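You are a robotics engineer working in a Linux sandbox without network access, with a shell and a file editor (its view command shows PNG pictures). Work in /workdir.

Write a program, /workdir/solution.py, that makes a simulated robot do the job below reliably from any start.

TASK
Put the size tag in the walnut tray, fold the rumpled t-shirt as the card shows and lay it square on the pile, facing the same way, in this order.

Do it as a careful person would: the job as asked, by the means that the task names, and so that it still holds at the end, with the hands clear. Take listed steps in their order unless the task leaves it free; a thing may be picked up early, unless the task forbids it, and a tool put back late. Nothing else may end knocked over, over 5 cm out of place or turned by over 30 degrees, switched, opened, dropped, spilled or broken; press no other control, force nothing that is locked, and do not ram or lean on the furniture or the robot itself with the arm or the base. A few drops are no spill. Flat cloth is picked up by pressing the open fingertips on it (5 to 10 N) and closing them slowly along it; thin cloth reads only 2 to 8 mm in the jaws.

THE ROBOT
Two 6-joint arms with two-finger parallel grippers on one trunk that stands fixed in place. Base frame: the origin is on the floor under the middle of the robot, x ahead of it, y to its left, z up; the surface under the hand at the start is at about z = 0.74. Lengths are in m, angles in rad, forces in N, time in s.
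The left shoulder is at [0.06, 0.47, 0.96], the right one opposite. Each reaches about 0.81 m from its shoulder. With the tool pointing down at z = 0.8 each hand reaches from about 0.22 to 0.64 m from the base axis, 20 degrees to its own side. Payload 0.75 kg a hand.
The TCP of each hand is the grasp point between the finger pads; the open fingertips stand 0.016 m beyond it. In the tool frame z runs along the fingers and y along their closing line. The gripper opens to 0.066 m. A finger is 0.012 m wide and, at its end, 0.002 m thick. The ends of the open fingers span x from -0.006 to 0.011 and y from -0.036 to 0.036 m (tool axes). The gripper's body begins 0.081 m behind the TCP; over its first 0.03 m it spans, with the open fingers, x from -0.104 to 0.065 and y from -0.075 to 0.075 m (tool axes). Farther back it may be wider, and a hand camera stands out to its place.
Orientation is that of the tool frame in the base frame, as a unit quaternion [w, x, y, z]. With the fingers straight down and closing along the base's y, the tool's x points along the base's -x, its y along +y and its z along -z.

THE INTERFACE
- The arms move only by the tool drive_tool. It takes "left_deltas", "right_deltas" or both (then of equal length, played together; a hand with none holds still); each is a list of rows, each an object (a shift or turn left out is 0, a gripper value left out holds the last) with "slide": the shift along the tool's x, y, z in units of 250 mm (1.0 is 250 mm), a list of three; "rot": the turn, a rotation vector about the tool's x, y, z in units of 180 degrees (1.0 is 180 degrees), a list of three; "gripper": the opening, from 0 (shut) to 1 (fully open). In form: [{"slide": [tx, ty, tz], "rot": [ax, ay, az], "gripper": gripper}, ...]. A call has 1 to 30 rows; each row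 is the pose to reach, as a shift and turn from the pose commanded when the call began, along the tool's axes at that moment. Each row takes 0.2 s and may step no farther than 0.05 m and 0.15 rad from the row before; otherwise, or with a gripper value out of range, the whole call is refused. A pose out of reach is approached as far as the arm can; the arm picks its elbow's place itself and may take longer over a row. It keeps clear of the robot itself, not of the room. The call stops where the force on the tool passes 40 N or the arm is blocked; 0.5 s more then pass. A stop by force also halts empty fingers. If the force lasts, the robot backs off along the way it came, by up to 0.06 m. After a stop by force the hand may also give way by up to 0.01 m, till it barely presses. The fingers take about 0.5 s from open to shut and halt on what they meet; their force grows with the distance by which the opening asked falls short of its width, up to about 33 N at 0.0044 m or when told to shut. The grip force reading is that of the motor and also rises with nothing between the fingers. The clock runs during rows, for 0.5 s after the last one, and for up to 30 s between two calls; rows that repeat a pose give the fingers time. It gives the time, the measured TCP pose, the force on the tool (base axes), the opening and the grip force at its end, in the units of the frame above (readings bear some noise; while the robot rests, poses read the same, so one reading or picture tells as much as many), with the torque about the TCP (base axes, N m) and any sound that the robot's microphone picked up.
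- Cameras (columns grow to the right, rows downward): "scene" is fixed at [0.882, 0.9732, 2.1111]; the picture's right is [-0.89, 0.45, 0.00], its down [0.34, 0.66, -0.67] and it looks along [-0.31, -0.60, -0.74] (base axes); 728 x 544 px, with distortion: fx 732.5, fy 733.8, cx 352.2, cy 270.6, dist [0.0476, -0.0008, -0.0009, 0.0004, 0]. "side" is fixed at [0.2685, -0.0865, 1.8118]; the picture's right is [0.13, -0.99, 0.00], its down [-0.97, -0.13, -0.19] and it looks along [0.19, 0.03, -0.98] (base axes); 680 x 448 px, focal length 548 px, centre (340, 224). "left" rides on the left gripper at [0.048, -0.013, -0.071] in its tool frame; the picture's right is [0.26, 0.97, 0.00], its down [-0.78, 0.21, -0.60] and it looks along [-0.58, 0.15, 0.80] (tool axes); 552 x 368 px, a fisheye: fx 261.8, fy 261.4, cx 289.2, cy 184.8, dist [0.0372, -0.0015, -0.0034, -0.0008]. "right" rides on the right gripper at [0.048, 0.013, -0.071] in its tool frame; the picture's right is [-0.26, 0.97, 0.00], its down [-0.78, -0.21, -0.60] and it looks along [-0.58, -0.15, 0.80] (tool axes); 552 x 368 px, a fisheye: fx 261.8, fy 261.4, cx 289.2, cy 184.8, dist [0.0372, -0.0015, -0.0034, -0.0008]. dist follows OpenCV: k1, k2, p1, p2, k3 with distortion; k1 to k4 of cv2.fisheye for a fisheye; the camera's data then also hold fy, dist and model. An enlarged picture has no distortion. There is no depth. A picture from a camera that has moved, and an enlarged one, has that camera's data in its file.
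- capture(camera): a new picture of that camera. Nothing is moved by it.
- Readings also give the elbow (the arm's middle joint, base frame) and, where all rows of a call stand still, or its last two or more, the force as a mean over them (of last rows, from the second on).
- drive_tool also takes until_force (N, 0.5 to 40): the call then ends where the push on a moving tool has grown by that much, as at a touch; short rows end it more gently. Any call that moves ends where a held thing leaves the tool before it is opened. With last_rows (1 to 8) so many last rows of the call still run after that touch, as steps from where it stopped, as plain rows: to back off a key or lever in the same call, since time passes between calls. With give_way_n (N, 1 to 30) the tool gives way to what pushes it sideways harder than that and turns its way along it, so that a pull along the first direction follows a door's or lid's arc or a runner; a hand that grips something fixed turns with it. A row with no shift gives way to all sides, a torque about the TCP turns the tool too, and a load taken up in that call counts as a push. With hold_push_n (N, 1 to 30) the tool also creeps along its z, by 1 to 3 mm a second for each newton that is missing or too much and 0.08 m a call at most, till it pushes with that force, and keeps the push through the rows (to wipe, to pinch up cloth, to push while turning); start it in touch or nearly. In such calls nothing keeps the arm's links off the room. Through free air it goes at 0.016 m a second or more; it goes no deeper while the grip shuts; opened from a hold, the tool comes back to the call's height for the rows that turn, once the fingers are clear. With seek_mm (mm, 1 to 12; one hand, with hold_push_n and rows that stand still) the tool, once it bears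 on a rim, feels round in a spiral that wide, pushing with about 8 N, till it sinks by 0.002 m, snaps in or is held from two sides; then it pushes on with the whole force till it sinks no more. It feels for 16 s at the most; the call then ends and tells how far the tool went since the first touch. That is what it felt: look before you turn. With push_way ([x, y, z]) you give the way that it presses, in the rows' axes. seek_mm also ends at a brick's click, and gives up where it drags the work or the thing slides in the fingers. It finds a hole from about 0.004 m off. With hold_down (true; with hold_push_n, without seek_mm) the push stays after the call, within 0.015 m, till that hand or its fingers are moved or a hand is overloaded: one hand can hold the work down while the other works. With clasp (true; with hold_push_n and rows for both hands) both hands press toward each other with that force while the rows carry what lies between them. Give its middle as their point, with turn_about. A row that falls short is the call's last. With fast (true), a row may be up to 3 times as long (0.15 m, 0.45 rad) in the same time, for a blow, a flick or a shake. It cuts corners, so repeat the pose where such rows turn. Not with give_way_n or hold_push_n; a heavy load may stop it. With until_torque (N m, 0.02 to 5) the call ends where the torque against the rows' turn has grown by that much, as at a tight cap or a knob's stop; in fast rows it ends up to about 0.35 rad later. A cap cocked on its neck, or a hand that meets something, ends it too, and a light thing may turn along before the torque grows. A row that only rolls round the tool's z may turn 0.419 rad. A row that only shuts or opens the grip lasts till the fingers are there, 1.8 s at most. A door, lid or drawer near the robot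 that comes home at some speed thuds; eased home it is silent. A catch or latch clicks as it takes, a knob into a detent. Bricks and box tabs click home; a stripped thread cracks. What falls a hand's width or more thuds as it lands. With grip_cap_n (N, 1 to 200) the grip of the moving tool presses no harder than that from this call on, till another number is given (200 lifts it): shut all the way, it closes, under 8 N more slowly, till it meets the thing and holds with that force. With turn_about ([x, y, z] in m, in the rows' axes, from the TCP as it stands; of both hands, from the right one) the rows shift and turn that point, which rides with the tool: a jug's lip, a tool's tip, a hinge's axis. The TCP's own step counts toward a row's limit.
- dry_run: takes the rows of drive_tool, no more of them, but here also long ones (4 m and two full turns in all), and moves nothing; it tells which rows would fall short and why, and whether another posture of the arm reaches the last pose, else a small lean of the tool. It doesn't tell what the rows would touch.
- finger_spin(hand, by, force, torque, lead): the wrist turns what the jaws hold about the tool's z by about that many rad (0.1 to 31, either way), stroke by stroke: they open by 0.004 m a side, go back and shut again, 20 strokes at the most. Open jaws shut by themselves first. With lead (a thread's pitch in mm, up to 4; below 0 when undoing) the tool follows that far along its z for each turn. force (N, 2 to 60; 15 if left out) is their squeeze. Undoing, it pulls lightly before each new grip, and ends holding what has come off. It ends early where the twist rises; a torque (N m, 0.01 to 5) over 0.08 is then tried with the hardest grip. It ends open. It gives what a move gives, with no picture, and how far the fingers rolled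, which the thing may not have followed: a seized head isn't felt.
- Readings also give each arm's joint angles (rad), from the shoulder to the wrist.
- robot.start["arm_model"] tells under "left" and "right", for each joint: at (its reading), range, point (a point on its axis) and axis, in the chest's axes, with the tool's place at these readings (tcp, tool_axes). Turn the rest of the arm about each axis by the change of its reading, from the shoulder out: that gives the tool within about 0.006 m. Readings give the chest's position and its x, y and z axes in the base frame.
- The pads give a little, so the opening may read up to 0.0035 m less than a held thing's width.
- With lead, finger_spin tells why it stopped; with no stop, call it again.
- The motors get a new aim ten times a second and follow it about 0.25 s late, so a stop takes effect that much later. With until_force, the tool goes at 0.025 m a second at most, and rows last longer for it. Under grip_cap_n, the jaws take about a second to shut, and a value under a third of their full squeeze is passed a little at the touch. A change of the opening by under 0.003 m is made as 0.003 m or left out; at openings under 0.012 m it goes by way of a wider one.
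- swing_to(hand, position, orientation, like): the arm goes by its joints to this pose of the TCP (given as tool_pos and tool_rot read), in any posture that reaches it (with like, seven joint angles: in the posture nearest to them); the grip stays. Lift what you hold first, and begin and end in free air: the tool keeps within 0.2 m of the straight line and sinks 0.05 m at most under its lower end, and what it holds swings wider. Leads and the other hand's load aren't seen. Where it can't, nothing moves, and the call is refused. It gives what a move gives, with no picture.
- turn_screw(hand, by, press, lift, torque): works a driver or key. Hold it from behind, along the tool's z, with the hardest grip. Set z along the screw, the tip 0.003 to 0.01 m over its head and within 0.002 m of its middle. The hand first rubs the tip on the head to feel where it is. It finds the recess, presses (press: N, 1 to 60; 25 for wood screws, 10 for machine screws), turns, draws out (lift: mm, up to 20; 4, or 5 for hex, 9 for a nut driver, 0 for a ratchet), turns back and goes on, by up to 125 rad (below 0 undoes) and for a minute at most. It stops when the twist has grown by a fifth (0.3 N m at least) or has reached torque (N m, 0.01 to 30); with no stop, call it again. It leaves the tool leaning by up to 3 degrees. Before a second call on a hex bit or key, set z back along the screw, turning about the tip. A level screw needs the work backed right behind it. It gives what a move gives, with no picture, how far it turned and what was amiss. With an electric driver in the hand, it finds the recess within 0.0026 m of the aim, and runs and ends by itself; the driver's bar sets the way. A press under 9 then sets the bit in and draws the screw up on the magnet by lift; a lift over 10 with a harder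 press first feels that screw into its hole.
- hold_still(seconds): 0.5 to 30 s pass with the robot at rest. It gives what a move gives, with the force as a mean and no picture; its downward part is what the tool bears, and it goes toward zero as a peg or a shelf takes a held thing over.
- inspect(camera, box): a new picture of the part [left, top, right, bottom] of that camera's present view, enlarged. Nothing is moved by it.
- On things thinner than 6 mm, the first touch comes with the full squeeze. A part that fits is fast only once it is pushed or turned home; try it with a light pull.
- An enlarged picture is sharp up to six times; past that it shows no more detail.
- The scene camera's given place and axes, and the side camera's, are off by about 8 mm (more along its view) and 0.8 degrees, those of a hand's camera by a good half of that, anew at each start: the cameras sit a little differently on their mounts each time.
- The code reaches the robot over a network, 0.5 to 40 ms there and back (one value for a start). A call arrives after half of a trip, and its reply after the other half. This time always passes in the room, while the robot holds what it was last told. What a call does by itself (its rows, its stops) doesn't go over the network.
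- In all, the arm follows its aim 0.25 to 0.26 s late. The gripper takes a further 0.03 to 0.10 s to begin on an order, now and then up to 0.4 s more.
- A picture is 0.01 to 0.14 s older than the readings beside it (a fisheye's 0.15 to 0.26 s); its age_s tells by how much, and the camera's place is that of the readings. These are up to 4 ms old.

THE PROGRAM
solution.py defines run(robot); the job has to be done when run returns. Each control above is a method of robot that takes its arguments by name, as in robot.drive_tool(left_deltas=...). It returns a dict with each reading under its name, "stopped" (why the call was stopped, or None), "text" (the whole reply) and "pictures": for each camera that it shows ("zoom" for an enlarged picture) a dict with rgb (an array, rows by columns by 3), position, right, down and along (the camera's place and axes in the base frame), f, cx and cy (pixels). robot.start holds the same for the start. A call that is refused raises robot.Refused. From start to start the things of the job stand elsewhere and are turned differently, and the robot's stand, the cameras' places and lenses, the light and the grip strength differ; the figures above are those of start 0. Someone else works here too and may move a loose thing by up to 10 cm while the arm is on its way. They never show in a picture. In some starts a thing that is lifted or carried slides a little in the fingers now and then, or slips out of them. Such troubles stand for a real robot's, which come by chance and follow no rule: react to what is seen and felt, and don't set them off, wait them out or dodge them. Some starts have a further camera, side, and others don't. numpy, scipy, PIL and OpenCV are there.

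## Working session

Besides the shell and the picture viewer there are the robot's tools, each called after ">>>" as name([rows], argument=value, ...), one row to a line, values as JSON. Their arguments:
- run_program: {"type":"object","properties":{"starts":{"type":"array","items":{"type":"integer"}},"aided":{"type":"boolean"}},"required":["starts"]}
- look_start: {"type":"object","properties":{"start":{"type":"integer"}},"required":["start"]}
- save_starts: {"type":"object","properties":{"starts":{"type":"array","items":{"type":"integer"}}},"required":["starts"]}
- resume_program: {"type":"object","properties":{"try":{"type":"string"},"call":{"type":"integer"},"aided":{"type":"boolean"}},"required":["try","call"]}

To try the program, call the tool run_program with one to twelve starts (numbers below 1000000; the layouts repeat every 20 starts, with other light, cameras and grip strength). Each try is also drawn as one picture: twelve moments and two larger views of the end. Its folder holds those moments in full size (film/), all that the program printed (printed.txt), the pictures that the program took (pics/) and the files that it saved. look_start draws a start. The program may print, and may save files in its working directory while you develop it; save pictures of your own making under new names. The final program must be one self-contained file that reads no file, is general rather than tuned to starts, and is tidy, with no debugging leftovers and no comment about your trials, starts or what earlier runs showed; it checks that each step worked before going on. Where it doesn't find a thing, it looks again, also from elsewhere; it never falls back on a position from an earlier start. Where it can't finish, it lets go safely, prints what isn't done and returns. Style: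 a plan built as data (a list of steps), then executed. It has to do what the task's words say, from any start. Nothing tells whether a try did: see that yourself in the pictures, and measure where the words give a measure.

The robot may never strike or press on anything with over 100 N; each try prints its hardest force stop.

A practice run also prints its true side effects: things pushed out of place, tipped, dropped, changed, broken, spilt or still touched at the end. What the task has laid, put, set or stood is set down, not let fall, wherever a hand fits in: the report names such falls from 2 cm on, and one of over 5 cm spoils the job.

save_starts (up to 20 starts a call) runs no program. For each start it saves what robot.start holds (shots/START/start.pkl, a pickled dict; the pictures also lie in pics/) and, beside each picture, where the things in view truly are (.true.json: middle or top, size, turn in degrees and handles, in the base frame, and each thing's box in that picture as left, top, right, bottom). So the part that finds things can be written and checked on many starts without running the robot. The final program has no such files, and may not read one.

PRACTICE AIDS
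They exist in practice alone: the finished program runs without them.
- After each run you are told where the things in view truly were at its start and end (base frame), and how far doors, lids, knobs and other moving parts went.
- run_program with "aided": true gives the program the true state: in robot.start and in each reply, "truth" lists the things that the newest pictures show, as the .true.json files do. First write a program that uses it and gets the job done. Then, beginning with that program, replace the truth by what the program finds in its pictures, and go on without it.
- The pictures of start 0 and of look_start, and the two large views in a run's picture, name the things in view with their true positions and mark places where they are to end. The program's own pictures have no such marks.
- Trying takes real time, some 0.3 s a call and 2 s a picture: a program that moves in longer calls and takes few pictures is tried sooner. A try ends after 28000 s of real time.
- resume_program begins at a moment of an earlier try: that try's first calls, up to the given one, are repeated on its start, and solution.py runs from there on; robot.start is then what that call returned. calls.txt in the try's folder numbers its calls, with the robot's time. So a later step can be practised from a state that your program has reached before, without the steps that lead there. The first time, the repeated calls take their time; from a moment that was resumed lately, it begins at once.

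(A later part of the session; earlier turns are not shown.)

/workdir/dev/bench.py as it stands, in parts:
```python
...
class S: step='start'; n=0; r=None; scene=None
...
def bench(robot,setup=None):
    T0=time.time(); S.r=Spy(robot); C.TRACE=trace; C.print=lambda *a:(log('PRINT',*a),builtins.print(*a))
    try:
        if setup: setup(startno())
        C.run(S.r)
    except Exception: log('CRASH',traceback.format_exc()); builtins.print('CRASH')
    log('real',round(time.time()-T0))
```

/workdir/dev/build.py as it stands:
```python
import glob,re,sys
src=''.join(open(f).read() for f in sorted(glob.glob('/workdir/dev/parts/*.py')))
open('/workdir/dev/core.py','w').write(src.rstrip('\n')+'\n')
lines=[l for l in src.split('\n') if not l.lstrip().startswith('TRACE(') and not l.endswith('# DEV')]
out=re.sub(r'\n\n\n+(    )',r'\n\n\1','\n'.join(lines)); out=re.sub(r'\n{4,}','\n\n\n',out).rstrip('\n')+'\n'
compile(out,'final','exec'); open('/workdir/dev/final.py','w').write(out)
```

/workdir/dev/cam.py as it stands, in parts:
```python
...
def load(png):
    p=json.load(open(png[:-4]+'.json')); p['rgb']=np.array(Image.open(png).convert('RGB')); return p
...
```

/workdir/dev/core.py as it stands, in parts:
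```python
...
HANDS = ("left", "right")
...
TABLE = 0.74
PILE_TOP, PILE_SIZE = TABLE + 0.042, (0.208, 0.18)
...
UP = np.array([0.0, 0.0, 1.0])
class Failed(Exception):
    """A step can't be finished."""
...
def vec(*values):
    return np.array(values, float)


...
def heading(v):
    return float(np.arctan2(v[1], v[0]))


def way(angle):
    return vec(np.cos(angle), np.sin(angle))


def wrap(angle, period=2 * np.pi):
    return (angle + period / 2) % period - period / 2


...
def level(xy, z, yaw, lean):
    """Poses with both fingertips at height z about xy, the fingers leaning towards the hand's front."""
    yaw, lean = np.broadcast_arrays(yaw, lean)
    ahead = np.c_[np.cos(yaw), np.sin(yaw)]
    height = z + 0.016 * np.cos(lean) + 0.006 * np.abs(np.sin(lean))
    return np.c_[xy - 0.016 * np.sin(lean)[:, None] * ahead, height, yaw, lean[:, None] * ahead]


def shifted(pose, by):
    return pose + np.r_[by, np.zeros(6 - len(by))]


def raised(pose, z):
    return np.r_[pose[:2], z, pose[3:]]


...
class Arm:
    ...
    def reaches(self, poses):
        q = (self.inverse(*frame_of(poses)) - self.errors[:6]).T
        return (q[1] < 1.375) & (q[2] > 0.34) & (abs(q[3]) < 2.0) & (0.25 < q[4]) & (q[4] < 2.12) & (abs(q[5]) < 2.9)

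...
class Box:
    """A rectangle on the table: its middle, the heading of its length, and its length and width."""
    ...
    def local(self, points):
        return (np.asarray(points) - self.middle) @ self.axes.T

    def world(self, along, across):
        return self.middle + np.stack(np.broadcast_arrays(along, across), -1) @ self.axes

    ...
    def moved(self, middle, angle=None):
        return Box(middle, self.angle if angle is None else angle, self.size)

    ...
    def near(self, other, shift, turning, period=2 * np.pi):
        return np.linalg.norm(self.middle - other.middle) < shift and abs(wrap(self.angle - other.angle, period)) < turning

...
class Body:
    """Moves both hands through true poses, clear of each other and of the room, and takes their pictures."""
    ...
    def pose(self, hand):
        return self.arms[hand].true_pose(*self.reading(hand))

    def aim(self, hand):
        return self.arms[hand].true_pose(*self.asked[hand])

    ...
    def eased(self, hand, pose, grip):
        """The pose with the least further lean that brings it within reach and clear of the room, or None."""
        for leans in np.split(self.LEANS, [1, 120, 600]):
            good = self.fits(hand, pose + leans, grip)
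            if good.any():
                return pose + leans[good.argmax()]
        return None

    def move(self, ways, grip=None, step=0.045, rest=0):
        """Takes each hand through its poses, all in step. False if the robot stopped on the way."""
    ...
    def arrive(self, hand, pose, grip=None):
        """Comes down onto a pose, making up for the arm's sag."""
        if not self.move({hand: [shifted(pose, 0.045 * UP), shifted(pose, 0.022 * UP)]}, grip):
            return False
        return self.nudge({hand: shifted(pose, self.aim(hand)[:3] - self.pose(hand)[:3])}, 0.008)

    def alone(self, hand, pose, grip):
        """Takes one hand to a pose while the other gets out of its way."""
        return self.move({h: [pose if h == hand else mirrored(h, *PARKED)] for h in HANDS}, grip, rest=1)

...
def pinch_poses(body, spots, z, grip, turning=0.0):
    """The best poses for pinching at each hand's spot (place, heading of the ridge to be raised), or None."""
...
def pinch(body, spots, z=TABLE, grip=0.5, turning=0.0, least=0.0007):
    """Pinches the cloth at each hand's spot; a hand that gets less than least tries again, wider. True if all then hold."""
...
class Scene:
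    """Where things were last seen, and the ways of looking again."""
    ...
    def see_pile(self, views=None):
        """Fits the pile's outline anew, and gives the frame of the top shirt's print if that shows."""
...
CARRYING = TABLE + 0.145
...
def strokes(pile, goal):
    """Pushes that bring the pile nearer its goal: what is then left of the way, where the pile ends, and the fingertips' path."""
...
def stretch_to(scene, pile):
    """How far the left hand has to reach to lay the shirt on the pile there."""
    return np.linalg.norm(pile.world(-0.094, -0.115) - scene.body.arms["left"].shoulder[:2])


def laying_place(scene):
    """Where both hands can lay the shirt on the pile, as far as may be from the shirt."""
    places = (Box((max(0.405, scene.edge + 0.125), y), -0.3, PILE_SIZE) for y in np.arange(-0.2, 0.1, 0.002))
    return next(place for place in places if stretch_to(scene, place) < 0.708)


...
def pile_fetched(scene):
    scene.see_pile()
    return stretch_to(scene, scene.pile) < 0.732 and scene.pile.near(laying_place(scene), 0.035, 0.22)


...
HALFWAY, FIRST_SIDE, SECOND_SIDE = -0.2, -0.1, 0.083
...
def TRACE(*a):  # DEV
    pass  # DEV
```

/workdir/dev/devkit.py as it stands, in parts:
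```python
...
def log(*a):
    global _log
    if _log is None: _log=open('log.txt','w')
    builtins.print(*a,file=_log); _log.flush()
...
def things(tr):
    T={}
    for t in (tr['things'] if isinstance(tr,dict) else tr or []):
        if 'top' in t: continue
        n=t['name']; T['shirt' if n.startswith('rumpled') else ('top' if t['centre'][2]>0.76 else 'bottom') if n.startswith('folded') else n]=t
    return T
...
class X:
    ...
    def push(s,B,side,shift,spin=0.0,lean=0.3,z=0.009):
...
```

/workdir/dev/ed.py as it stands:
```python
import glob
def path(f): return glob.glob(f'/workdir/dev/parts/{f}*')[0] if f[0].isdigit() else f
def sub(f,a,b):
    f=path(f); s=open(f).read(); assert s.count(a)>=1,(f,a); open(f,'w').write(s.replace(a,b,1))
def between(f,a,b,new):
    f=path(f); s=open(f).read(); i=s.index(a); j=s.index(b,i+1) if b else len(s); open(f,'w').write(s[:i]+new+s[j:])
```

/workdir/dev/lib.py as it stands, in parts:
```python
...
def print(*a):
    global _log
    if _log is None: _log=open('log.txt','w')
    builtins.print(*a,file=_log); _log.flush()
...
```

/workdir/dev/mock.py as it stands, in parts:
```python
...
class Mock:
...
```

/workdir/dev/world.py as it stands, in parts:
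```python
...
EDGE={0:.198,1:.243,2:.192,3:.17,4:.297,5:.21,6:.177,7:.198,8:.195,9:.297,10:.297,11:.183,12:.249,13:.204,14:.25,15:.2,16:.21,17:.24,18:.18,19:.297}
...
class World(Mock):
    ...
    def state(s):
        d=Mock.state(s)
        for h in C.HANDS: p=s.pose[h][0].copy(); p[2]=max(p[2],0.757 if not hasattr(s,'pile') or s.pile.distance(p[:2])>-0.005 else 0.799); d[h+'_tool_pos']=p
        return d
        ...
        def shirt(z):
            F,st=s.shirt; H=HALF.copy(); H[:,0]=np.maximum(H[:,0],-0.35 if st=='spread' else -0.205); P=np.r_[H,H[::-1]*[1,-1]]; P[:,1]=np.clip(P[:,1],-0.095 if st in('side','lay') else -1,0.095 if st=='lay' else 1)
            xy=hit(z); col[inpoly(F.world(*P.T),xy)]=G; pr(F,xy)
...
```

```bash
cd /workdir/dev; pkill -f world.py; python3 - <<'E'
from ed import *
between('60','def strokes','def stretch_to','''def strokes(pile, goal):
    """Pushes that bring the pile nearer its goal: the pile's poses on the way, the fingertips' places and their headings."""
    shift, turning = goal.middle - pile.middle, wrap(goal.angle - pile.angle)
    for side, share in product(range(4), (1.0, 0.4)):
        facing, depth, margin = pile.angle + side * np.pi / 2, PILE_SIZE[side % 2] / 2, PILE_SIZE[1 - side % 2] / 2 - 0.045
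        spin = np.clip(turning, *vec(-4.5, 4.5) * abs(shift @ way(facing)))
        forward, sideways = Box((0, 0), facing + spin / 2).local(shift)
        if forward < 0.008:
            continue
        lever = 0.005 * np.clip(spin / forward, -4.5, 4.5)  # a push beside the middle turns the pile
        slope = np.clip(np.clip(share * sideways / forward, -0.6, 0.6), *(vec(-margin, margin) - lever) / depth)
        parts = np.linspace(0, 1, 2 + int(forward / 0.02))
        piles = [pile.moved(Box(pile.middle, facing + f * spin / 2).world(f * forward, f * forward * slope), pile.angle + f * spin) for f in parts]
        places = [Box(p.middle, facing + f * spin).world(-depth, -depth * slope - lever) for p, f in zip(piles, parts)]
        yield piles, np.array(places), facing + parts * spin


def best_push(body, pile, goal):
    """The hand and its poses for the push that leaves the least of the way, and where the pile then lies."""
    best = (np.inf, None)
    for (piles, places, facings), hand, lean, flip in product(strokes(pile, goal), HANDS, (0.0, 0.1, 0.2, 0.35, 0.55, 0.8), (0, 1)):
        bearing = body.arms[hand].bearing(places[0])
        yaws = facings - facings[0] + bearing + wrap(facings[0] + flip * np.pi - bearing)
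        poses = level(places, TABLE + 0.009, yaws, lean * (1 - 2 * flip))
        fits = body.fits(hand, poses, 1.0) & body.arms[hand].reaches(shifted(poses, -0.008 * UP))
        count = np.argmin(np.r_[fits, False])
        if count > 1:
            end = piles[count - 1]
            cost = np.linalg.norm(goal.middle - end.middle) + 0.1 * abs(wrap(goal.angle - end.angle)) + 0.03 * abs(lean - 0.35) + 0.003 * flip
            if cost < best[0] and body.eased(hand, shifted(poses[0], -0.035 * way(facings[0])), 1.0) is not None:
                best = (cost, (hand, poses[:count], facings[:count], end))
    if best[1] is None:
        raise Failed("the pile lies out of reach")
    return best[1]


def push_pile(scene, goal):
    """One push with the open fingertips, low against the pile's side."""
    body = scene.body
    body.room.pop("pile", None)
    hand, poses, facings, end = best_push(body, scene.pile, goal)
    TRACE("push", hand, scene.pile, "to", end, "goal", goal, poses[0], poses[-1])
    start = body.eased(hand, shifted(poses[0], -0.035 * way(facings[0])), 1.0)
    body.alone(hand, raised(start, CARRYING), 1.0)
    if body.arrive(hand, start):
        body.move({hand: list(shifted(poses, (body.aim(hand)[2] - start[2]) * UP))}, step=0.03)
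        scene.pile = end
    TRACE("pushed", body.pose(hand) - poses[-1], body.state[hand + "_force"])
    away = shifted(body.aim(hand), -0.025 * way(facings[-1]))
    body.move({hand: [away, raised(away, CARRYING)]})


''')
E
python3 build.py; cat > t_p.py <<'E'
from world import *
np.set_printoptions(precision=2,suppress=True,linewidth=200)
rng=np.random.default_rng(0); w0=None
import json
for k in range(20):
    T={}
    for f in glob.glob(f'/workdir/shots/{k}/pics/*.true.json'): T.update(devkit.things(json.load(open(f))))
    home=Box(T['top']['centre'][:2],np.radians(T['top']['yaw']+90),C.PILE_SIZE) if 'top' in T else Box((0.554,-0.37),-0.17,C.PILE_SIZE)
    w0=w0 or Mock('022_start13'); sc=C.Scene(C.Body(w0)); sc.edge=EDGE[k]; sc.pile=home; out=f'{k} {home.middle} {home.angle:.2f}:'
    c=[t for n,t in T.items() if n.startswith('foldin')]
    if c: sc.body.room['card']=(Box(c[0]['centre'][:2],np.radians(c[0]['yaw']+90),(0.16,0.43)),0.85)
    for goal,ok in ((C.laying_place(sc),lambda:C.stretch_to(sc,sc.pile)<0.732 and sc.pile.near(goal,0.035,0.22)),(home,lambda:sc.pile.near(home,0.024,0.25))):
        for i in range(6):
            try: hand,P,F,end=C.best_push(sc.body,sc.pile,goal)
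            except C.Failed: out+=' FAIL'; break
            sc.pile=end.moved(end.middle+rng.normal(0,0.005,2),end.angle+rng.normal(0,0.04)); out+=f' {hand[0]}{np.degrees(F[0]):.0f}/{np.linalg.norm(P[0][4:]):.2f}->{(100*(sc.pile.middle-goal.middle)).round().astype(int)},{np.degrees(sc.pile.angle-goal.angle):.0f}'
            if ok(): break
        out+=' |'
    print(out)
E
python3 t_p.py
```

```text
0 [ 0.5  -0.41] 0.42: r114/0.35->[0 0],1 | r254/0.10->[0 0],1 |
1 [ 0.45 -0.29] -0.09: r85/0.35->[1 0],-2 | r251/0.10->[-1  0],0 |
2 [ 0.42 -0.31] 0.54: r121/0.35->[-1  0],2 | r255/0.10->[0 0],-3 |
3 [ 0.41 -0.26] -0.40: r67/0.35->[0 1],-0 | r253/0.10->[1 0],1 |
4 [ 0.57 -0.34] -0.09: r85/0.35->[ 7 -1],-2 FAIL | r-19/0.35->[ 2 13],1 FAIL |
5 [ 0.45 -0.44] -0.33: r71/0.35->[-1  0],-0 | r252/0.10->[0 0],1 |
6 [ 0.39 -0.36] -0.10: r84/0.35->[0 0],2 | r255/0.10->[ 1 -1],3 |
7 [ 0.51 -0.4 ] 0.47: r117/0.35->[1 0],1 | r253/0.10->[0 1],4 |
8 [ 0.53 -0.36] -0.02: r89/0.35->[4 0],1 r164/0.00->[0 1],2 | r254/0.10->[-3  1],1 r-0/0.20->[ 0 -1],-2 |
9 [ 0.55 -0.41] -0.35: r70/0.35->[ 6 -3],4 r167/0.00->[0 0],-1 | r252/0.10->[-6  3],1 r-19/0.35->[-1  0],2 |
10 [ 0.55 -0.37] -0.17: r80/0.35->[ 6 -2],4 FAIL | r257/0.00->[-1  0],2 |
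11 [ 0.39 -0.34] -0.47: r63/0.35->[0 1],0 | r253/0.10->[0 0],-3 |
12 [ 0.46 -0.32] 0.17: r100/0.35->[-1  0],1 | r254/0.10->[1 0],4 |
13 [ 0.42 -0.37] 0.31: r108/0.35->[0 1],-1 | r252/0.10->[0 0],2 |
14 [ 0.48 -0.27] -0.05: r87/0.35->[ 2 -1],-3 | r250/0.10->[-2  1],2 |
15 [ 0.41 -0.28] -0.44: r65/0.35->[ 0 -1],2 | r255/0.10->[-1  0],1 |
16 [ 0.4  -0.53] 0.05: r93/0.35->[-1  0],-1 | r251/0.10->[0 0],0 |
17 [ 0.49 -0.46] -0.23: r77/0.35->[0 0],3 | r256/0.20->[0 0],3 |
18 [ 0.48 -0.42] -0.52: r60/0.35->[ 4 -1],0 r163/0.10->[-1  0],-2 | r251/0.10->[-5  2],-1 r-31/0.35->[-1 -1],1 |
19 [ 0.51 -0.41] -0.03: r88/0.35->[0 1],-0 | r253/0.00->[1 1],3 |
```

```bash
cd /workdir/dev; python3 - <<'E'
from ed import *
between('60','def strokes','def best_push','''def strokes(pile, goal):
    """Pushes that bring the pile nearer its goal: the pile's poses on the way, the fingertips' places and their headings."""
    shift, turning = goal.middle - pile.middle, wrap(goal.angle - pile.angle)
    for side, most in product(range(4), (0.5, 0.2)):
        facing, depth, margin = pile.angle + side * np.pi / 2, PILE_SIZE[side % 2] / 2, PILE_SIZE[1 - side % 2] / 2 - 0.045
        forward = shift @ way(facing)
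        if forward < 0.008:
            continue
        spin = np.clip(turning, -4.5 * forward, 4.5 * forward)
        wanted = wrap(heading(shift) - facing - spin / 2)
        slant = np.clip(wanted, -most, most)  # so far friction carries the pile sideways; the rest is steered, in a bow
        bow = np.clip((wanted - slant) * np.pi / 2, *vec(-1, 1) * (4.5 * forward - abs(spin)) / np.pi)
        parts = np.linspace(0, 1, 2 + int(forward / 0.02))
        turns = spin * parts + bow * np.sin(np.pi * parts)
        track = np.cumsum([(0, 0)] + [way(facing + slant + t) for t in (turns[1:] + turns[:-1]) / 2], axis=0)
        piles = [pile.moved(pile.middle + xy, pile.angle + t) for xy, t in zip(track * (shift @ track[-1]) / (track[-1] @ track[-1]), turns)]
        beside = np.clip(-depth * np.tan(slant) - 0.005 * spin / forward, -margin, margin)
        yield piles, np.array([Box(p.middle, facing + t).world(-depth, beside) for p, t in zip(piles, turns)]), facing + turns


''')
E
python3 build.py; python3 t_p.py
```

```text
0 [ 0.5  -0.41] 0.42: r114/0.35->[0 0],1 | r254/0.10->[0 0],1 |
1 [ 0.45 -0.29] -0.09: r85/0.35->[1 0],-2 | r251/0.10->[-1  0],0 |
2 [ 0.42 -0.31] 0.54: r121/0.35->[-1  0],2 | r255/0.10->[0 0],-3 |
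3 [ 0.41 -0.26] -0.40: r67/0.35->[0 1],-0 | r253/0.10->[1 0],1 |
4 [ 0.57 -0.34] -0.09: r85/0.35->[3 1],-2 | r-19/0.35->[5 5],1 FAIL |
5 [ 0.45 -0.44] -0.33: r71/0.35->[-1  0],-0 | r252/0.10->[0 0],1 |
6 [ 0.39 -0.36] -0.10: r84/0.35->[0 0],2 | r255/0.10->[ 1 -1],3 |
7 [ 0.51 -0.4 ] 0.47: r117/0.35->[1 0],1 | r253/0.10->[0 1],4 |
8 [ 0.53 -0.36] -0.02: r89/0.35->[1 1],1 | r254/0.10->[-1  0],2 |
9 [ 0.55 -0.41] -0.35: r70/0.35->[0 0],1 | r254/0.10->[ 0 -1],-2 |
10 [ 0.55 -0.37] -0.17: r80/0.35->[1 0],4 | r257/0.10->[0 0],-1 |
11 [ 0.39 -0.34] -0.47: r63/0.35->[1 1],1 | r254/0.00->[-1  0],2 |
12 [ 0.46 -0.32] 0.17: r100/0.35->[1 0],4 | r257/0.10->[-1  0],2 |
13 [ 0.42 -0.37] 0.31: r108/0.35->[0 1],0 | r253/0.00->[0 0],-3 |
14 [ 0.48 -0.27] -0.05: r87/0.35->[1 1],1 | r254/0.10->[ 0 -1],4 |
15 [ 0.41 -0.28] -0.44: r65/0.35->[0 1],-1 | r252/0.10->[0 0],2 |
16 [ 0.4  -0.53] 0.05: r93/0.35->[0 0],-3 | r250/0.10->[-1  0],2 |
17 [ 0.49 -0.46] -0.23: r77/0.35->[ 0 -1],2 | r255/0.20->[-1  0],1 |
18 [ 0.48 -0.42] -0.52: r60/0.35->[-1  0],-1 | r251/0.10->[0 0],0 |
19 [ 0.51 -0.41] -0.03: r88/0.35->[0 0],3 | r256/0.10->[0 0],3 |
```

```bash
cd /workdir/dev; python3 - <<'E'
from ed import *
between('60','def best_push','def push_pile','''Push = namedtuple("Push", "cost hand poses facings end")


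def pushes(body, pile, goal):
    """The best push for each hand and each side of the pile; its cost is mostly what it leaves of the way."""
    best = {}
    for (piles, places, facings), hand, lean, flip in product(strokes(pile, goal), HANDS, (0.0, 0.1, 0.2, 0.35, 0.55, 0.8), (0, 1)):
        bearing = body.arms[hand].bearing(places[0])
        yaws = facings - facings[0] + bearing + wrap(facings[0] + flip * np.pi - bearing)
        poses = level(places, TABLE + 0.009, yaws, lean * (1 - 2 * flip))
        fits = body.fits(hand, poses, 1.0) & body.arms[hand].reaches(shifted(poses, -0.008 * UP))
        count, key = np.argmin(np.r_[fits, False]), (hand, facings[0])
        if count > 1:
            end = piles[count - 1]
            cost = np.linalg.norm(goal.middle - end.middle) + 0.1 * abs(wrap(goal.angle - end.angle)) + 0.03 * abs(lean - 0.35) + 0.003 * flip
            start = body.eased(hand, shifted(poses[0], -0.035 * way(facings[0])), 1.0) if key not in best or cost < best[key].cost else None
            if start is not None:
                best[key] = Push(cost, hand, np.vstack([start, poses[:count]]), facings[:count], end)
    return sorted(best.values(), key=lambda push: push.cost)


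def best_push(body, pile, goal):
    """The push that gets there, or else the one after which a second gets nearest."""
    options = pushes(body, pile, goal)
    if not options:
        raise Failed("the pile lies out of reach")
    if options[0].cost < 0.03:
        return options[0]
    return min(options, key=lambda push: 0.1 * push.cost + min(p.cost for p in [push] + pushes(body, push.end, goal)))


''')
between('60','    hand, poses, facings, end = best_push','    away = ','''    _, hand, poses, facings, end = best_push(body, scene.pile, goal)
    TRACE("push", hand, scene.pile, "to", end, "goal", goal, poses[1], poses[-1])
    body.alone(hand, raised(poses[0], CARRYING), 1.0)
    if body.arrive(hand, poses[0]):
        body.move({hand: list(shifted(poses[1:], (body.aim(hand)[2] - poses[0][2]) * UP))}, step=0.03)
        scene.pile = end
    TRACE("pushed", body.pose(hand) - poses[-1], body.state[hand + "_force"])
''')
sub('/workdir/dev/t_p.py','try: hand,P,F,end','try: _,hand,P,F,end')
sub('/workdir/dev/t_p.py','P[0][4:]','P[1][4:]')
E
python3 build.py; time python3 t_p.py | sed -n '5p;9,11p;19p'; export OMP_NUM_THREADS=1 OPENBLAS_NUM_THREADS=1; (python3 -u world.py 4 3 18 > /tmp/w1.txt &  python3 -u world.py 10 17 14 > /tmp/w2.txt; wait); cat /tmp/w1.txt /tmp/w2.txt
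```

```text
4 [ 0.57 -0.34] -0.09: r85/0.35->[3 1],-2 | l251/0.80->[-9 14],3 r268/0.35->[-1  0],-0 |
8 [ 0.53 -0.36] -0.02: r89/0.35->[-1  0],2 | r254/0.20->[-1  0],1 |
9 [ 0.55 -0.41] -0.35: r70/0.35->[1 0],-2 | r251/0.00->[ 0 -1],4 |
10 [ 0.55 -0.37] -0.17: r80/0.35->[0 1],-1 | r252/0.00->[0 0],1 |
18 [ 0.48 -0.42] -0.52: r60/0.35->[0 0],0 | r253/0.10->[0 0],3 |
Trying to bring the pile within reach of both hands: the pile lies out of reach.
Trying to bring the pile within reach of both hands: the pile lies out of reach.
Trying to bring the pile within reach of both hands: the pile lies out of reach.
Not done: bring the pile within reach of both hands.
4 t 245 cpu 63 survey pass stow clear spread hem side fetch! fetch! fetch! fetch! lay pile! pile tray park | off [-30.   1.] [0. 0.]
The job is done.
3 t 219 cpu 53 survey pass stow clear spread hem side fetch lay pile tray park | off [-9.  6.] [-0.  0.]
The job is done.
18 t 224 cpu 57 survey pass stow clear spread hem side fetch lay pile tray park | off [-17.   9.] [0. 0.]
The job is done.
10 t 224 cpu 58 survey pass stow clear spread hem side fetch lay pile tray park | off [-22.   1.] [-0.  0.]
The job is done.
17 t 222 cpu 52 survey pass stow clear spread hem side fetch lay pile tray park | off [-17.   4.] [0. 0.]
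The job is done.
14 t 221 cpu 59 survey pass stow clear spread hem side fetch lay pile tray park | off [-16.   2.] [-0. -0.]
real	0m4.886s
user	0m4.845s
sys	0m0.240s
```

```bash
cd /workdir/dev; python3 - <<'E'
from ed import *
between('70','def pinch_seam','def squared','''def seam_spots(frame, across, seam):
    return {hand: (frame.world(along, across), frame.angle) for hand, along in zip(("right", "left"), seam)}


def pinch_seam(body, frame, across, seam, z, turning):
    TRACE("seam", across, seam)
    pinch(body, seam_spots(frame, across, seam), z, 0.72, turning, least=0.004)


''')
between('60','def pile_fetched','def return_pile','''def pile_fetched(scene):
    scene.see_pile()
    if stretch_to(scene, scene.pile) > 0.732 or not scene.pile.near(laying_place(scene), 0.055, 0.25):
        return False
    frame = scene.shirt and scene.shirt.frame
    return not frame or pinch_poses(scene.body, seam_spots(frame, SECOND_SIDE, (-0.034, -0.187)), TABLE, 0.72) is not None


''')
E
python3 build.py; cat > /workdir/solution.py <<'E'
import sys; sys.path.insert(0,'/workdir/dev')
import numpy as np, core as C
from bench import bench, S, log
def setup(k):
    old=C.Scene.tag_in
    def tag_in(s,views,xy=None,radius=0.12):
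        tag=old(s,views,xy,radius); t=S.r.T.get('size tag')
        if t and (xy is None or np.linalg.norm(xy-t['centre'][:2])<radius) and (tag is None or np.linalg.norm(tag.middle-t['centre'][:2])>0.022):
            log('SUBSTITUTE',tag,t['centre'],t['yaw']); tag=C.Box(t['centre'][:2],np.radians(t['yaw']),C.TAG_SIZE)
        return tag
    C.Scene.tag_in=tag_in
def run(robot): bench(robot,setup)
E
cp core.py core_023.py; OMP_NUM_THREADS=1 python3 world.py 4
```

```text
The job is done.
4 t 232 cpu 58 survey pass stow clear spread hem side fetch lay pile! pile tray park | off [-30.   1.] [0. 0.]
```

>>> run_program(starts=[100,102,103,104,105,106,109,114,115,116,117,118], aided=true)

```text
start 100: the program ran to its end; ended at 358 s after 210 calls; force stops 0; side effects: none; picture: runs/023_start100/film.png
truly, at the start (base frame, m): size tag middle [0.476, -0.416, 0.791], turned -61.0 degrees; walnut tray top [0.371, 0.249, 0.745], turned -74.0 degrees; rumpled green t-shirt middle [0.363, 0.039, 0.773], its own corners (two of the hem, then the upper outer ends) [[0.317, -0.043, 0.742], [0.282, 0.13, 0.745], [0.353, 0.107, 0.741], [0.368, 0.018, 0.741]], the middle of its top edge [0.375, 0.106, 0.742], 18% lying open; folded green t-shirt middle [0.501, -0.411, 0.771], turned -66.0 degrees; folded green t-shirt middle [0.508, -0.404, 0.75], turned -68.0 degrees; walnut tray middle [0.371, 0.249, 0.751], turned -74.0 degrees
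truly, at the end (base frame, m): size tag middle [0.366, 0.253, 0.754], turned 105.0 degrees; walnut tray top [0.368, 0.255, 0.745], turned -75.0 degrees; rumpled green t-shirt middle [0.511, -0.414, 0.793], its own corners (two of the hem, then the upper outer ends) [[0.603, -0.375, 0.786], [0.603, -0.421, 0.783], [0.529, -0.407, 0.783], [0.546, -0.449, 0.798]], the middle of its top edge [0.612, -0.352, 0.799], 29% lying open; walnut tray middle [0.368, 0.255, 0.751], turned -75.0 degrees; folded green t-shirt middle [0.504, -0.421, 0.771], turned -68.0 degrees; folded green t-shirt middle [0.51, -0.405, 0.75], turned -68.0 degrees
Not done: fold the other side in and lay the shirt square on the pile.

start 102: the program ran to its end; ended at 292 s after 162 calls; force stops 0; side effects: none; picture: runs/023_start102/film.png
truly, at the start (base frame, m): size tag middle [0.398, -0.316, 0.791], turned -54.0 degrees; walnut tray top [0.437, 0.401, 0.745], turned -106.0 degrees; rumpled green t-shirt middle [0.441, 0.088, 0.773], its own corners (two of the hem, then the upper outer ends) [[0.366, 0.03, 0.742], [0.401, 0.203, 0.745], [0.457, 0.155, 0.741], [0.437, 0.067, 0.741]], the middle of its top edge [0.477, 0.145, 0.742], 18% lying open; folded green t-shirt middle [0.421, -0.307, 0.771], turned -59.0 degrees; folded green t-shirt middle [0.427, -0.302, 0.75], turned -61.0 degrees; walnut tray middle [0.437, 0.401, 0.751], turned -106.0 degrees
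truly, at the end (base frame, m): size tag middle [0.436, 0.405, 0.754], turned -16.0 degrees; walnut tray top [0.44, 0.408, 0.745], turned -107.0 degrees; rumpled green t-shirt middle [0.426, -0.319, 0.792], its own corners (two of the hem, then the upper outer ends) [[0.517, -0.256, 0.784], [0.506, -0.282, 0.785], [0.429, -0.3, 0.783], [0.462, -0.355, 0.795]], the middle of its top edge [0.502, -0.251, 0.793], 30% lying open; folded green t-shirt middle [0.42, -0.308, 0.771], turned -59.0 degrees; folded green t-shirt middle [0.428, -0.304, 0.75], turned -61.0 degrees; walnut tray middle [0.44, 0.408, 0.751], turned -107.0 degrees
The job is done.

start 103: the program ran to its end; ended at 364 s after 218 calls; force stops 1, the hardest at 44 N; side effects: none; picture: runs/023_start103/film.png
truly, at the start (base frame, m): size tag middle [0.389, -0.249, 0.791], turned -108.0 degrees; walnut tray top [0.353, 0.361, 0.745], turned -57.0 degrees; rumpled green t-shirt middle [0.364, 0.058, 0.773], its own corners (two of the hem, then the upper outer ends) [[0.318, -0.024, 0.742], [0.283, 0.149, 0.745], [0.354, 0.126, 0.741], [0.369, 0.037, 0.741]], the middle of its top edge [0.377, 0.124, 0.742], 18% lying open; folded green t-shirt middle [0.409, -0.263, 0.771], turned -113.0 degrees; folded green t-shirt middle [0.419, -0.259, 0.75], turned -115.0 degrees; walnut tray middle [0.353, 0.361, 0.751], turned -57.0 degrees; folding card middle [0.748, -0.122, 0.873], turned -111.0 degrees
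truly, at the end (base frame, m): size tag middle [0.353, 0.365, 0.754], turned -58.0 degrees; walnut tray top [0.354, 0.363, 0.745], turned -57.0 degrees; rumpled green t-shirt middle [0.373, -0.261, 0.794], its own corners (two of the hem, then the upper outer ends) [[0.475, -0.298, 0.783], [0.463, -0.299, 0.783], [0.38, -0.283, 0.783], [0.374, -0.309, 0.79]], the middle of its top edge [0.474, -0.309, 0.794], 26% lying open; folded green t-shirt middle [0.383, -0.257, 0.771], turned -114.0 degrees; walnut tray middle [0.354, 0.363, 0.751], turned -57.0 degrees; folded green t-shirt middle [0.393, -0.258, 0.75], turned -114.0 degrees
The job is done.

start 104: the program ran to its end; ended at 360 s after 226 calls; force stops 1, the hardest at 40 N; side effects: shirt pile was pushed out of place; picture: runs/023_start104/film.png
truly, at the start (base frame, m): size tag middle [0.543, -0.336, 0.791], turned -91.0 degrees; walnut tray top [0.498, 0.335, 0.745], turned -127.0 degrees; rumpled green t-shirt middle [0.562, 0.096, 0.773], its own corners (two of the hem, then the upper outer ends) [[0.5, 0.025, 0.742], [0.501, 0.202, 0.745], [0.566, 0.165, 0.741], [0.562, 0.075, 0.741]], the middle of its top edge [0.587, 0.159, 0.742], 19% lying open; folded green t-shirt middle [0.567, -0.344, 0.771], turned -95.0 degrees; folded green t-shirt middle [0.577, -0.346, 0.75], turned -98.0 degrees
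truly, at the end (base frame, m): size tag middle [0.495, 0.34, 0.754], turned 141.0 degrees; walnut tray top [0.498, 0.341, 0.745], turned -129.0 degrees; rumpled green t-shirt middle [0.607, -0.187, 0.795], its own corners (two of the hem, then the upper outer ends) [[0.708, -0.177, 0.783], [0.711, -0.211, 0.783], [0.616, -0.179, 0.783], [0.631, -0.227, 0.802]], the middle of its top edge [0.715, -0.191, 0.789], 29% lying open; walnut tray middle [0.498, 0.341, 0.751], turned -129.0 degrees; folded green t-shirt middle [0.607, -0.187, 0.771], turned -96.0 degrees; folded green t-shirt middle [0.609, -0.191, 0.75], turned -97.0 degrees
After trying to bring the pile within reach of both hands: the pile is not to be seen.
Trying to bring the pile within reach of both hands: the pile lies out of reach.
Trying to put the pile back in its place: the pile lies out of reach.
Trying to put the pile back in its place: the pile lies out of reach.
Trying to put the pile back in its place: the pile lies out of reach.
Trying to put the pile back in its place: the pile lies out of reach.
Trying to put the pile back in its place: the pile lies out of reach.
Not done: put the pile back in its place.

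start 105: the program ran to its end; ended at 326 s after 183 calls; force stops 1, the hardest at 40 N; side effects: none; picture: runs/023_start105/film.png
truly, at the start (base frame, m): size tag middle [0.429, -0.423, 0.791], turned -105.0 degrees; walnut tray top [0.339, 0.183, 0.745], turned -120.0 degrees; rumpled green t-shirt middle [0.489, -0.126, 0.773], its own corners (two of the hem, then the upper outer ends) [[0.433, -0.202, 0.742], [0.42, -0.026, 0.745], [0.488, -0.057, 0.741], [0.491, -0.147, 0.741]], the middle of its top edge [0.509, -0.062, 0.742], 18% lying open; walnut tray middle [0.339, 0.183, 0.751], turned -120.0 degrees; folded green t-shirt middle [0.45, -0.436, 0.771], turned -109.0 degrees; folded green t-shirt middle [0.46, -0.434, 0.75], turned -112.0 degrees
truly, at the end (base frame, m): size tag middle [0.341, 0.199, 0.754], turned -119.0 degrees; walnut tray top [0.336, 0.188, 0.745], turned -120.0 degrees; rumpled green t-shirt middle [0.428, -0.439, 0.794], its own corners (two of the hem, then the upper outer ends) [[0.504, -0.48, 0.785], [0.486, -0.514, 0.783], [0.447, -0.413, 0.783], [0.44, -0.493, 0.796]], the middle of its top edge [0.53, -0.484, 0.787], 28% lying open; folded green t-shirt middle [0.436, -0.433, 0.771], turned -114.0 degrees; folded green t-shirt middle [0.429, -0.433, 0.75], turned -112.0 degrees; walnut tray middle [0.336, 0.188, 0.751], turned -120.0 degrees
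The job is done.

start 106: the program ran to its end; ended at 356 s after 208 calls; force stops 0; side effects: none; picture: runs/023_start106/film.png
truly, at the start (base frame, m): size tag middle [0.363, -0.355, 0.791], turned -92.0 degrees; walnut tray top [0.411, 0.28, 0.745], turned -89.0 degrees; rumpled green t-shirt middle [0.414, -0.03, 0.773], its own corners (two of the hem, then the upper outer ends) [[0.36, -0.107, 0.742], [0.342, 0.068, 0.745], [0.41, 0.039, 0.741], [0.416, -0.051, 0.741]], the middle of its top edge [0.432, 0.035, 0.742], 19% lying open; folded green t-shirt middle [0.387, -0.363, 0.771], turned -96.0 degrees; folded green t-shirt middle [0.397, -0.366, 0.75], turned -99.0 degrees; walnut tray middle [0.411, 0.28, 0.751], turned -89.0 degrees; folding card middle [0.762, -0.064, 0.873], turned -80.0 degrees
truly, at the end (base frame, m): size tag middle [0.407, 0.279, 0.754], turned -179.0 degrees; walnut tray top [0.407, 0.281, 0.745], turned -89.0 degrees; rumpled green t-shirt middle [0.42, -0.345, 0.802], its own corners (two of the hem, then the upper outer ends) [[0.468, -0.267, 0.742], [0.487, -0.361, 0.784], [0.445, -0.34, 0.787], [0.4, -0.368, 0.804]], the middle of its top edge [0.495, -0.394, 0.817], 21% lying open; folded green t-shirt middle [0.38, -0.378, 0.771], turned -99.0 degrees; folded green t-shirt middle [0.381, -0.37, 0.75], turned -106.0 degrees; walnut tray middle [0.407, 0.281, 0.751], turned -89.0 degrees
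Not done: fold the other side in and lay the shirt square on the pile.

start 109: the program ran to its end; ended at 296 s after 184 calls; force stops 0; side effects: shirt pile was pushed out of place; picture: runs/023_start109/film.png
truly, at the start (base frame, m): size tag middle [0.524, -0.396, 0.791], turned -105.0 degrees; walnut tray top [0.559, 0.411, 0.745], turned -56.0 degrees; rumpled green t-shirt middle [0.578, 0.055, 0.773], its own corners (two of the hem, then the upper outer ends) [[0.523, -0.022, 0.742], [0.508, 0.155, 0.745], [0.576, 0.124, 0.741], [0.58, 0.034, 0.741]], the middle of its top edge [0.598, 0.12, 0.742], 18% lying open; folded green t-shirt middle [0.546, -0.409, 0.771], turned -110.0 degrees; walnut tray middle [0.559, 0.411, 0.751], turned -56.0 degrees
truly, at the end (base frame, m): size tag middle [0.556, 0.402, 0.754], turned -147.0 degrees; walnut tray top [0.558, 0.412, 0.745], turned -56.0 degrees; rumpled green t-shirt middle [0.666, -0.291, 0.793], its own corners (two of the hem, then the upper outer ends) [[0.753, -0.312, 0.783], [0.745, -0.369, 0.783], [0.675, -0.285, 0.785], [0.679, -0.334, 0.79]], the middle of its top edge [0.769, -0.308, 0.803], 30% lying open; walnut tray middle [0.558, 0.412, 0.751], turned -56.0 degrees; folded green t-shirt middle [0.668, -0.284, 0.771], turned -107.0 degrees; folded green t-shirt middle [0.67, -0.287, 0.75], turned -108.0 degrees
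Trying to bring the pile within reach of both hands: the pile lies out of reach.
Trying to bring the pile within reach of both hands: the pile lies out of reach.
Trying to bring the pile within reach of both hands: the pile lies out of reach.
Trying to put the pile back in its place: the pile lies out of reach.
Trying to put the pile back in its place: the pile lies out of reach.
Trying to put the pile back in its place: the pile lies out of reach.
Trying to put the pile back in its place: the pile lies out of reach.
Trying to put the pile back in its place: the pile lies out of reach.
Not done: bring the pile within reach of both hands; put the pile back in its place.

start 114: the program ran to its end; ended at 523 s after 317 calls; force stops 2, the hardest at 40 N; side effects: none; picture: runs/023_start114/film.png
truly, at the start (base frame, m): size tag middle [0.46, -0.266, 0.791], turned -88.0 degrees; walnut tray top [0.414, 0.284, 0.745], turned -110.0 degrees; rumpled green t-shirt middle [0.458, 0.022, 0.773], its own corners (two of the hem, then the upper outer ends) [[0.437, -0.07, 0.742], [0.356, 0.087, 0.745], [0.43, 0.085, 0.741], [0.469, 0.003, 0.741]], the middle of its top edge [0.452, 0.09, 0.742], 18% lying open; folded green t-shirt middle [0.485, -0.272, 0.771], turned -93.0 degrees; folded green t-shirt middle [0.495, -0.272, 0.75], turned -96.0 degrees; walnut tray middle [0.414, 0.284, 0.751], turned -110.0 degrees
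truly, at the end (base frame, m): size tag middle [0.413, 0.298, 0.754], turned 160.0 degrees; walnut tray top [0.419, 0.297, 0.745], turned -110.0 degrees; rumpled green t-shirt middle [0.461, -0.287, 0.796], its own corners (two of the hem, then the upper outer ends) [[0.566, -0.296, 0.783], [0.55, -0.276, 0.783], [0.476, -0.261, 0.783], [0.475, -0.324, 0.798]], the middle of its top edge [0.564, -0.29, 0.802], 27% lying open; folded green t-shirt middle [0.46, -0.282, 0.771], turned -94.0 degrees; walnut tray middle [0.419, 0.297, 0.751], turned -110.0 degrees; folded green t-shirt middle [0.473, -0.282, 0.75], turned -95.0 degrees
After trying to spread the shirt: the shirt's print doesn't show.
Trying to fold the hem to the collar: the shirt's print doesn't show.
After trying to spread the shirt: the shirt's print doesn't show.
Trying to fold the hem to the collar: the shirt's print doesn't show.
Trying to fold one side and sleeve in: the shirt's print doesn't show.
The job is done.

start 115: the program ran to its end; ended at 428 s after 246 calls; force stops 0; side effects: none; picture: runs/023_start115/film.png
truly, at the start (base frame, m): size tag middle [0.39, -0.269, 0.791], turned -110.0 degrees; walnut tray top [0.365, 0.281, 0.745], turned -120.0 degrees; rumpled green t-shirt middle [0.42, 0.097, 0.773], its own corners (two of the hem, then the upper outer ends) [[0.402, 0.004, 0.742], [0.314, 0.157, 0.745], [0.389, 0.158, 0.741], [0.431, 0.078, 0.741]], the middle of its top edge [0.411, 0.164, 0.742], 19% lying open; walnut tray middle [0.365, 0.281, 0.751], turned -120.0 degrees; folded green t-shirt middle [0.41, -0.284, 0.771], turned -115.0 degrees; folded green t-shirt middle [0.419, -0.28, 0.75], turned -118.0 degrees
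truly, at the end (base frame, m): size tag middle [0.366, 0.281, 0.754], turned -31.0 degrees; walnut tray top [0.361, 0.283, 0.745], turned -121.0 degrees; rumpled green t-shirt middle [0.335, -0.262, 0.798], its own corners (two of the hem, then the upper outer ends) [[0.345, -0.297, 0.791], [0.329, -0.2, 0.783], [0.356, -0.27, 0.783], [0.357, -0.288, 0.8]], the middle of its top edge [0.443, -0.324, 0.783], 24% lying open; folded green t-shirt middle [0.395, -0.263, 0.771], turned -114.0 degrees; walnut tray middle [0.361, 0.283, 0.751], turned -121.0 degrees; folded green t-shirt middle [0.4, -0.269, 0.75], turned -117.0 degrees
Trying to put the size tag in the tray: the size tag was missed.
Not done: fold the other side in and lay the shirt square on the pile.

start 116: the program ran to its end; ended at 316 s after 174 calls; force stops 0; side effects: none; picture: runs/023_start116/film.png
truly, at the start (base frame, m): size tag middle [0.379, -0.529, 0.791], turned -82.0 degrees; walnut tray top [0.451, 0.214, 0.745], turned -74.0 degrees; rumpled green t-shirt middle [0.516, -0.103, 0.773], its own corners (two of the hem, then the upper outer ends) [[0.48, -0.19, 0.742], [0.425, -0.022, 0.745], [0.498, -0.036, 0.741], [0.523, -0.123, 0.741]], the middle of its top edge [0.52, -0.035, 0.742], 18% lying open; walnut tray middle [0.451, 0.214, 0.751], turned -74.0 degrees; folded green t-shirt middle [0.404, -0.533, 0.771], turned -87.0 degrees; folded green t-shirt middle [0.415, -0.527, 0.75], turned -89.0 degrees
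truly, at the end (base frame, m): size tag middle [0.449, 0.216, 0.754], turned -75.0 degrees; walnut tray top [0.448, 0.219, 0.745], turned -74.0 degrees; rumpled green t-shirt middle [0.395, -0.554, 0.796], its own corners (two of the hem, then the upper outer ends) [[0.499, -0.539, 0.788], [0.482, -0.559, 0.783], [0.417, -0.548, 0.782], [0.419, -0.594, 0.791]], the middle of its top edge [0.508, -0.552, 0.799], 27% lying open; folded green t-shirt middle [0.403, -0.545, 0.771], turned -90.0 degrees; walnut tray middle [0.448, 0.219, 0.751], turned -74.0 degrees; folded green t-shirt middle [0.416, -0.537, 0.75], turned -90.0 degrees; folding card middle [0.756, -0.273, 0.873], turned -80.0 degrees
The job is done.

start 117: the program ran to its end; ended at 355 s after 197 calls; force stops 0; side effects: none; picture: runs/023_start117/film.png
truly, at the start (base frame, m): size tag middle [0.47, -0.451, 0.791], turned -99.0 degrees; walnut tray top [0.367, 0.094, 0.745], turned -105.0 degrees; rumpled green t-shirt middle [0.552, -0.068, 0.773], its own corners (two of the hem, then the upper outer ends) [[0.522, -0.158, 0.742], [0.456, 0.006, 0.745], [0.53, -0.003, 0.741], [0.561, -0.088, 0.741]], the middle of its top edge [0.552, -0.001, 0.742], 19% lying open; walnut tray middle [0.367, 0.094, 0.751], turned -105.0 degrees; folded green t-shirt middle [0.493, -0.462, 0.771], turned -103.0 degrees; folded green t-shirt middle [0.502, -0.463, 0.75], turned -106.0 degrees
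truly, at the end (base frame, m): size tag middle [0.366, 0.1, 0.754], turned -105.0 degrees; walnut tray top [0.36, 0.097, 0.745], turned -105.0 degrees; rumpled green t-shirt middle [0.49, -0.47, 0.796], its own corners (two of the hem, then the upper outer ends) [[0.58, -0.493, 0.783], [0.579, -0.502, 0.783], [0.508, -0.468, 0.782], [0.499, -0.523, 0.791]], the middle of its top edge [0.591, -0.506, 0.786], 25% lying open; folded green t-shirt middle [0.505, -0.469, 0.771], turned -107.0 degrees; folded green t-shirt middle [0.5, -0.467, 0.75], turned -106.0 degrees; walnut tray middle [0.36, 0.097, 0.751], turned -105.0 degrees
The job is done.

start 118: the program ran to its end; ended at 650 s after 355 calls; force stops 0; side effects: shirt pile was pushed out of place; picture: runs/023_start118/film.png
truly, at the start (base frame, m): size tag middle [0.459, -0.404, 0.791], turned -115.0 degrees; walnut tray top [0.346, 0.251, 0.745], turned -102.0 degrees; rumpled green t-shirt middle [0.386, -0.077, 0.773], its own corners (two of the hem, then the upper outer ends) [[0.356, -0.167, 0.742], [0.29, -0.003, 0.745], [0.364, -0.012, 0.741], [0.395, -0.097, 0.741]], the middle of its top edge [0.386, -0.01, 0.742], 18% lying open; folded green t-shirt middle [0.477, -0.421, 0.771], turned -120.0 degrees; folded green t-shirt middle [0.486, -0.418, 0.75], turned -123.0 degrees; walnut tray middle [0.346, 0.251, 0.751], turned -102.0 degrees
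truly, at the end (base frame, m): size tag middle [0.34, 0.255, 0.754], turned 168.0 degrees; walnut tray top [0.344, 0.256, 0.745], turned -101.0 degrees; rumpled green t-shirt middle [0.615, -0.326, 0.794], its own corners (two of the hem, then the upper outer ends) [[0.715, -0.355, 0.785], [0.663, -0.37, 0.783], [0.594, -0.302, 0.783], [0.629, -0.38, 0.798]], the middle of its top edge [0.719, -0.381, 0.796], 29% lying open; walnut tray middle [0.344, 0.256, 0.751], turned -101.0 degrees; folded green t-shirt middle [0.628, -0.307, 0.771], turned -117.0 degrees; folded green t-shirt middle [0.628, -0.308, 0.75], turned -117.0 degrees
Trying to bring the pile within reach of both hands: the pile lies out of reach.
Trying to bring the pile within reach of both hands: the pile lies out of reach.
Trying to bring the pile within reach of both hands: the pile lies out of reach.
Trying to put the pile back in its place: the pile lies out of reach.
Trying to put the pile back in its place: the pile lies out of reach.
Trying to put the pile back in its place: the pile lies out of reach.
Trying to put the pile back in its place: the pile lies out of reach.
Trying to put the pile back in its place: the pile lies out of reach.
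Not done: bring the pile within reach of both hands; fold the other side in and lay the shirt square on the pile; put the pile back in its place.
```

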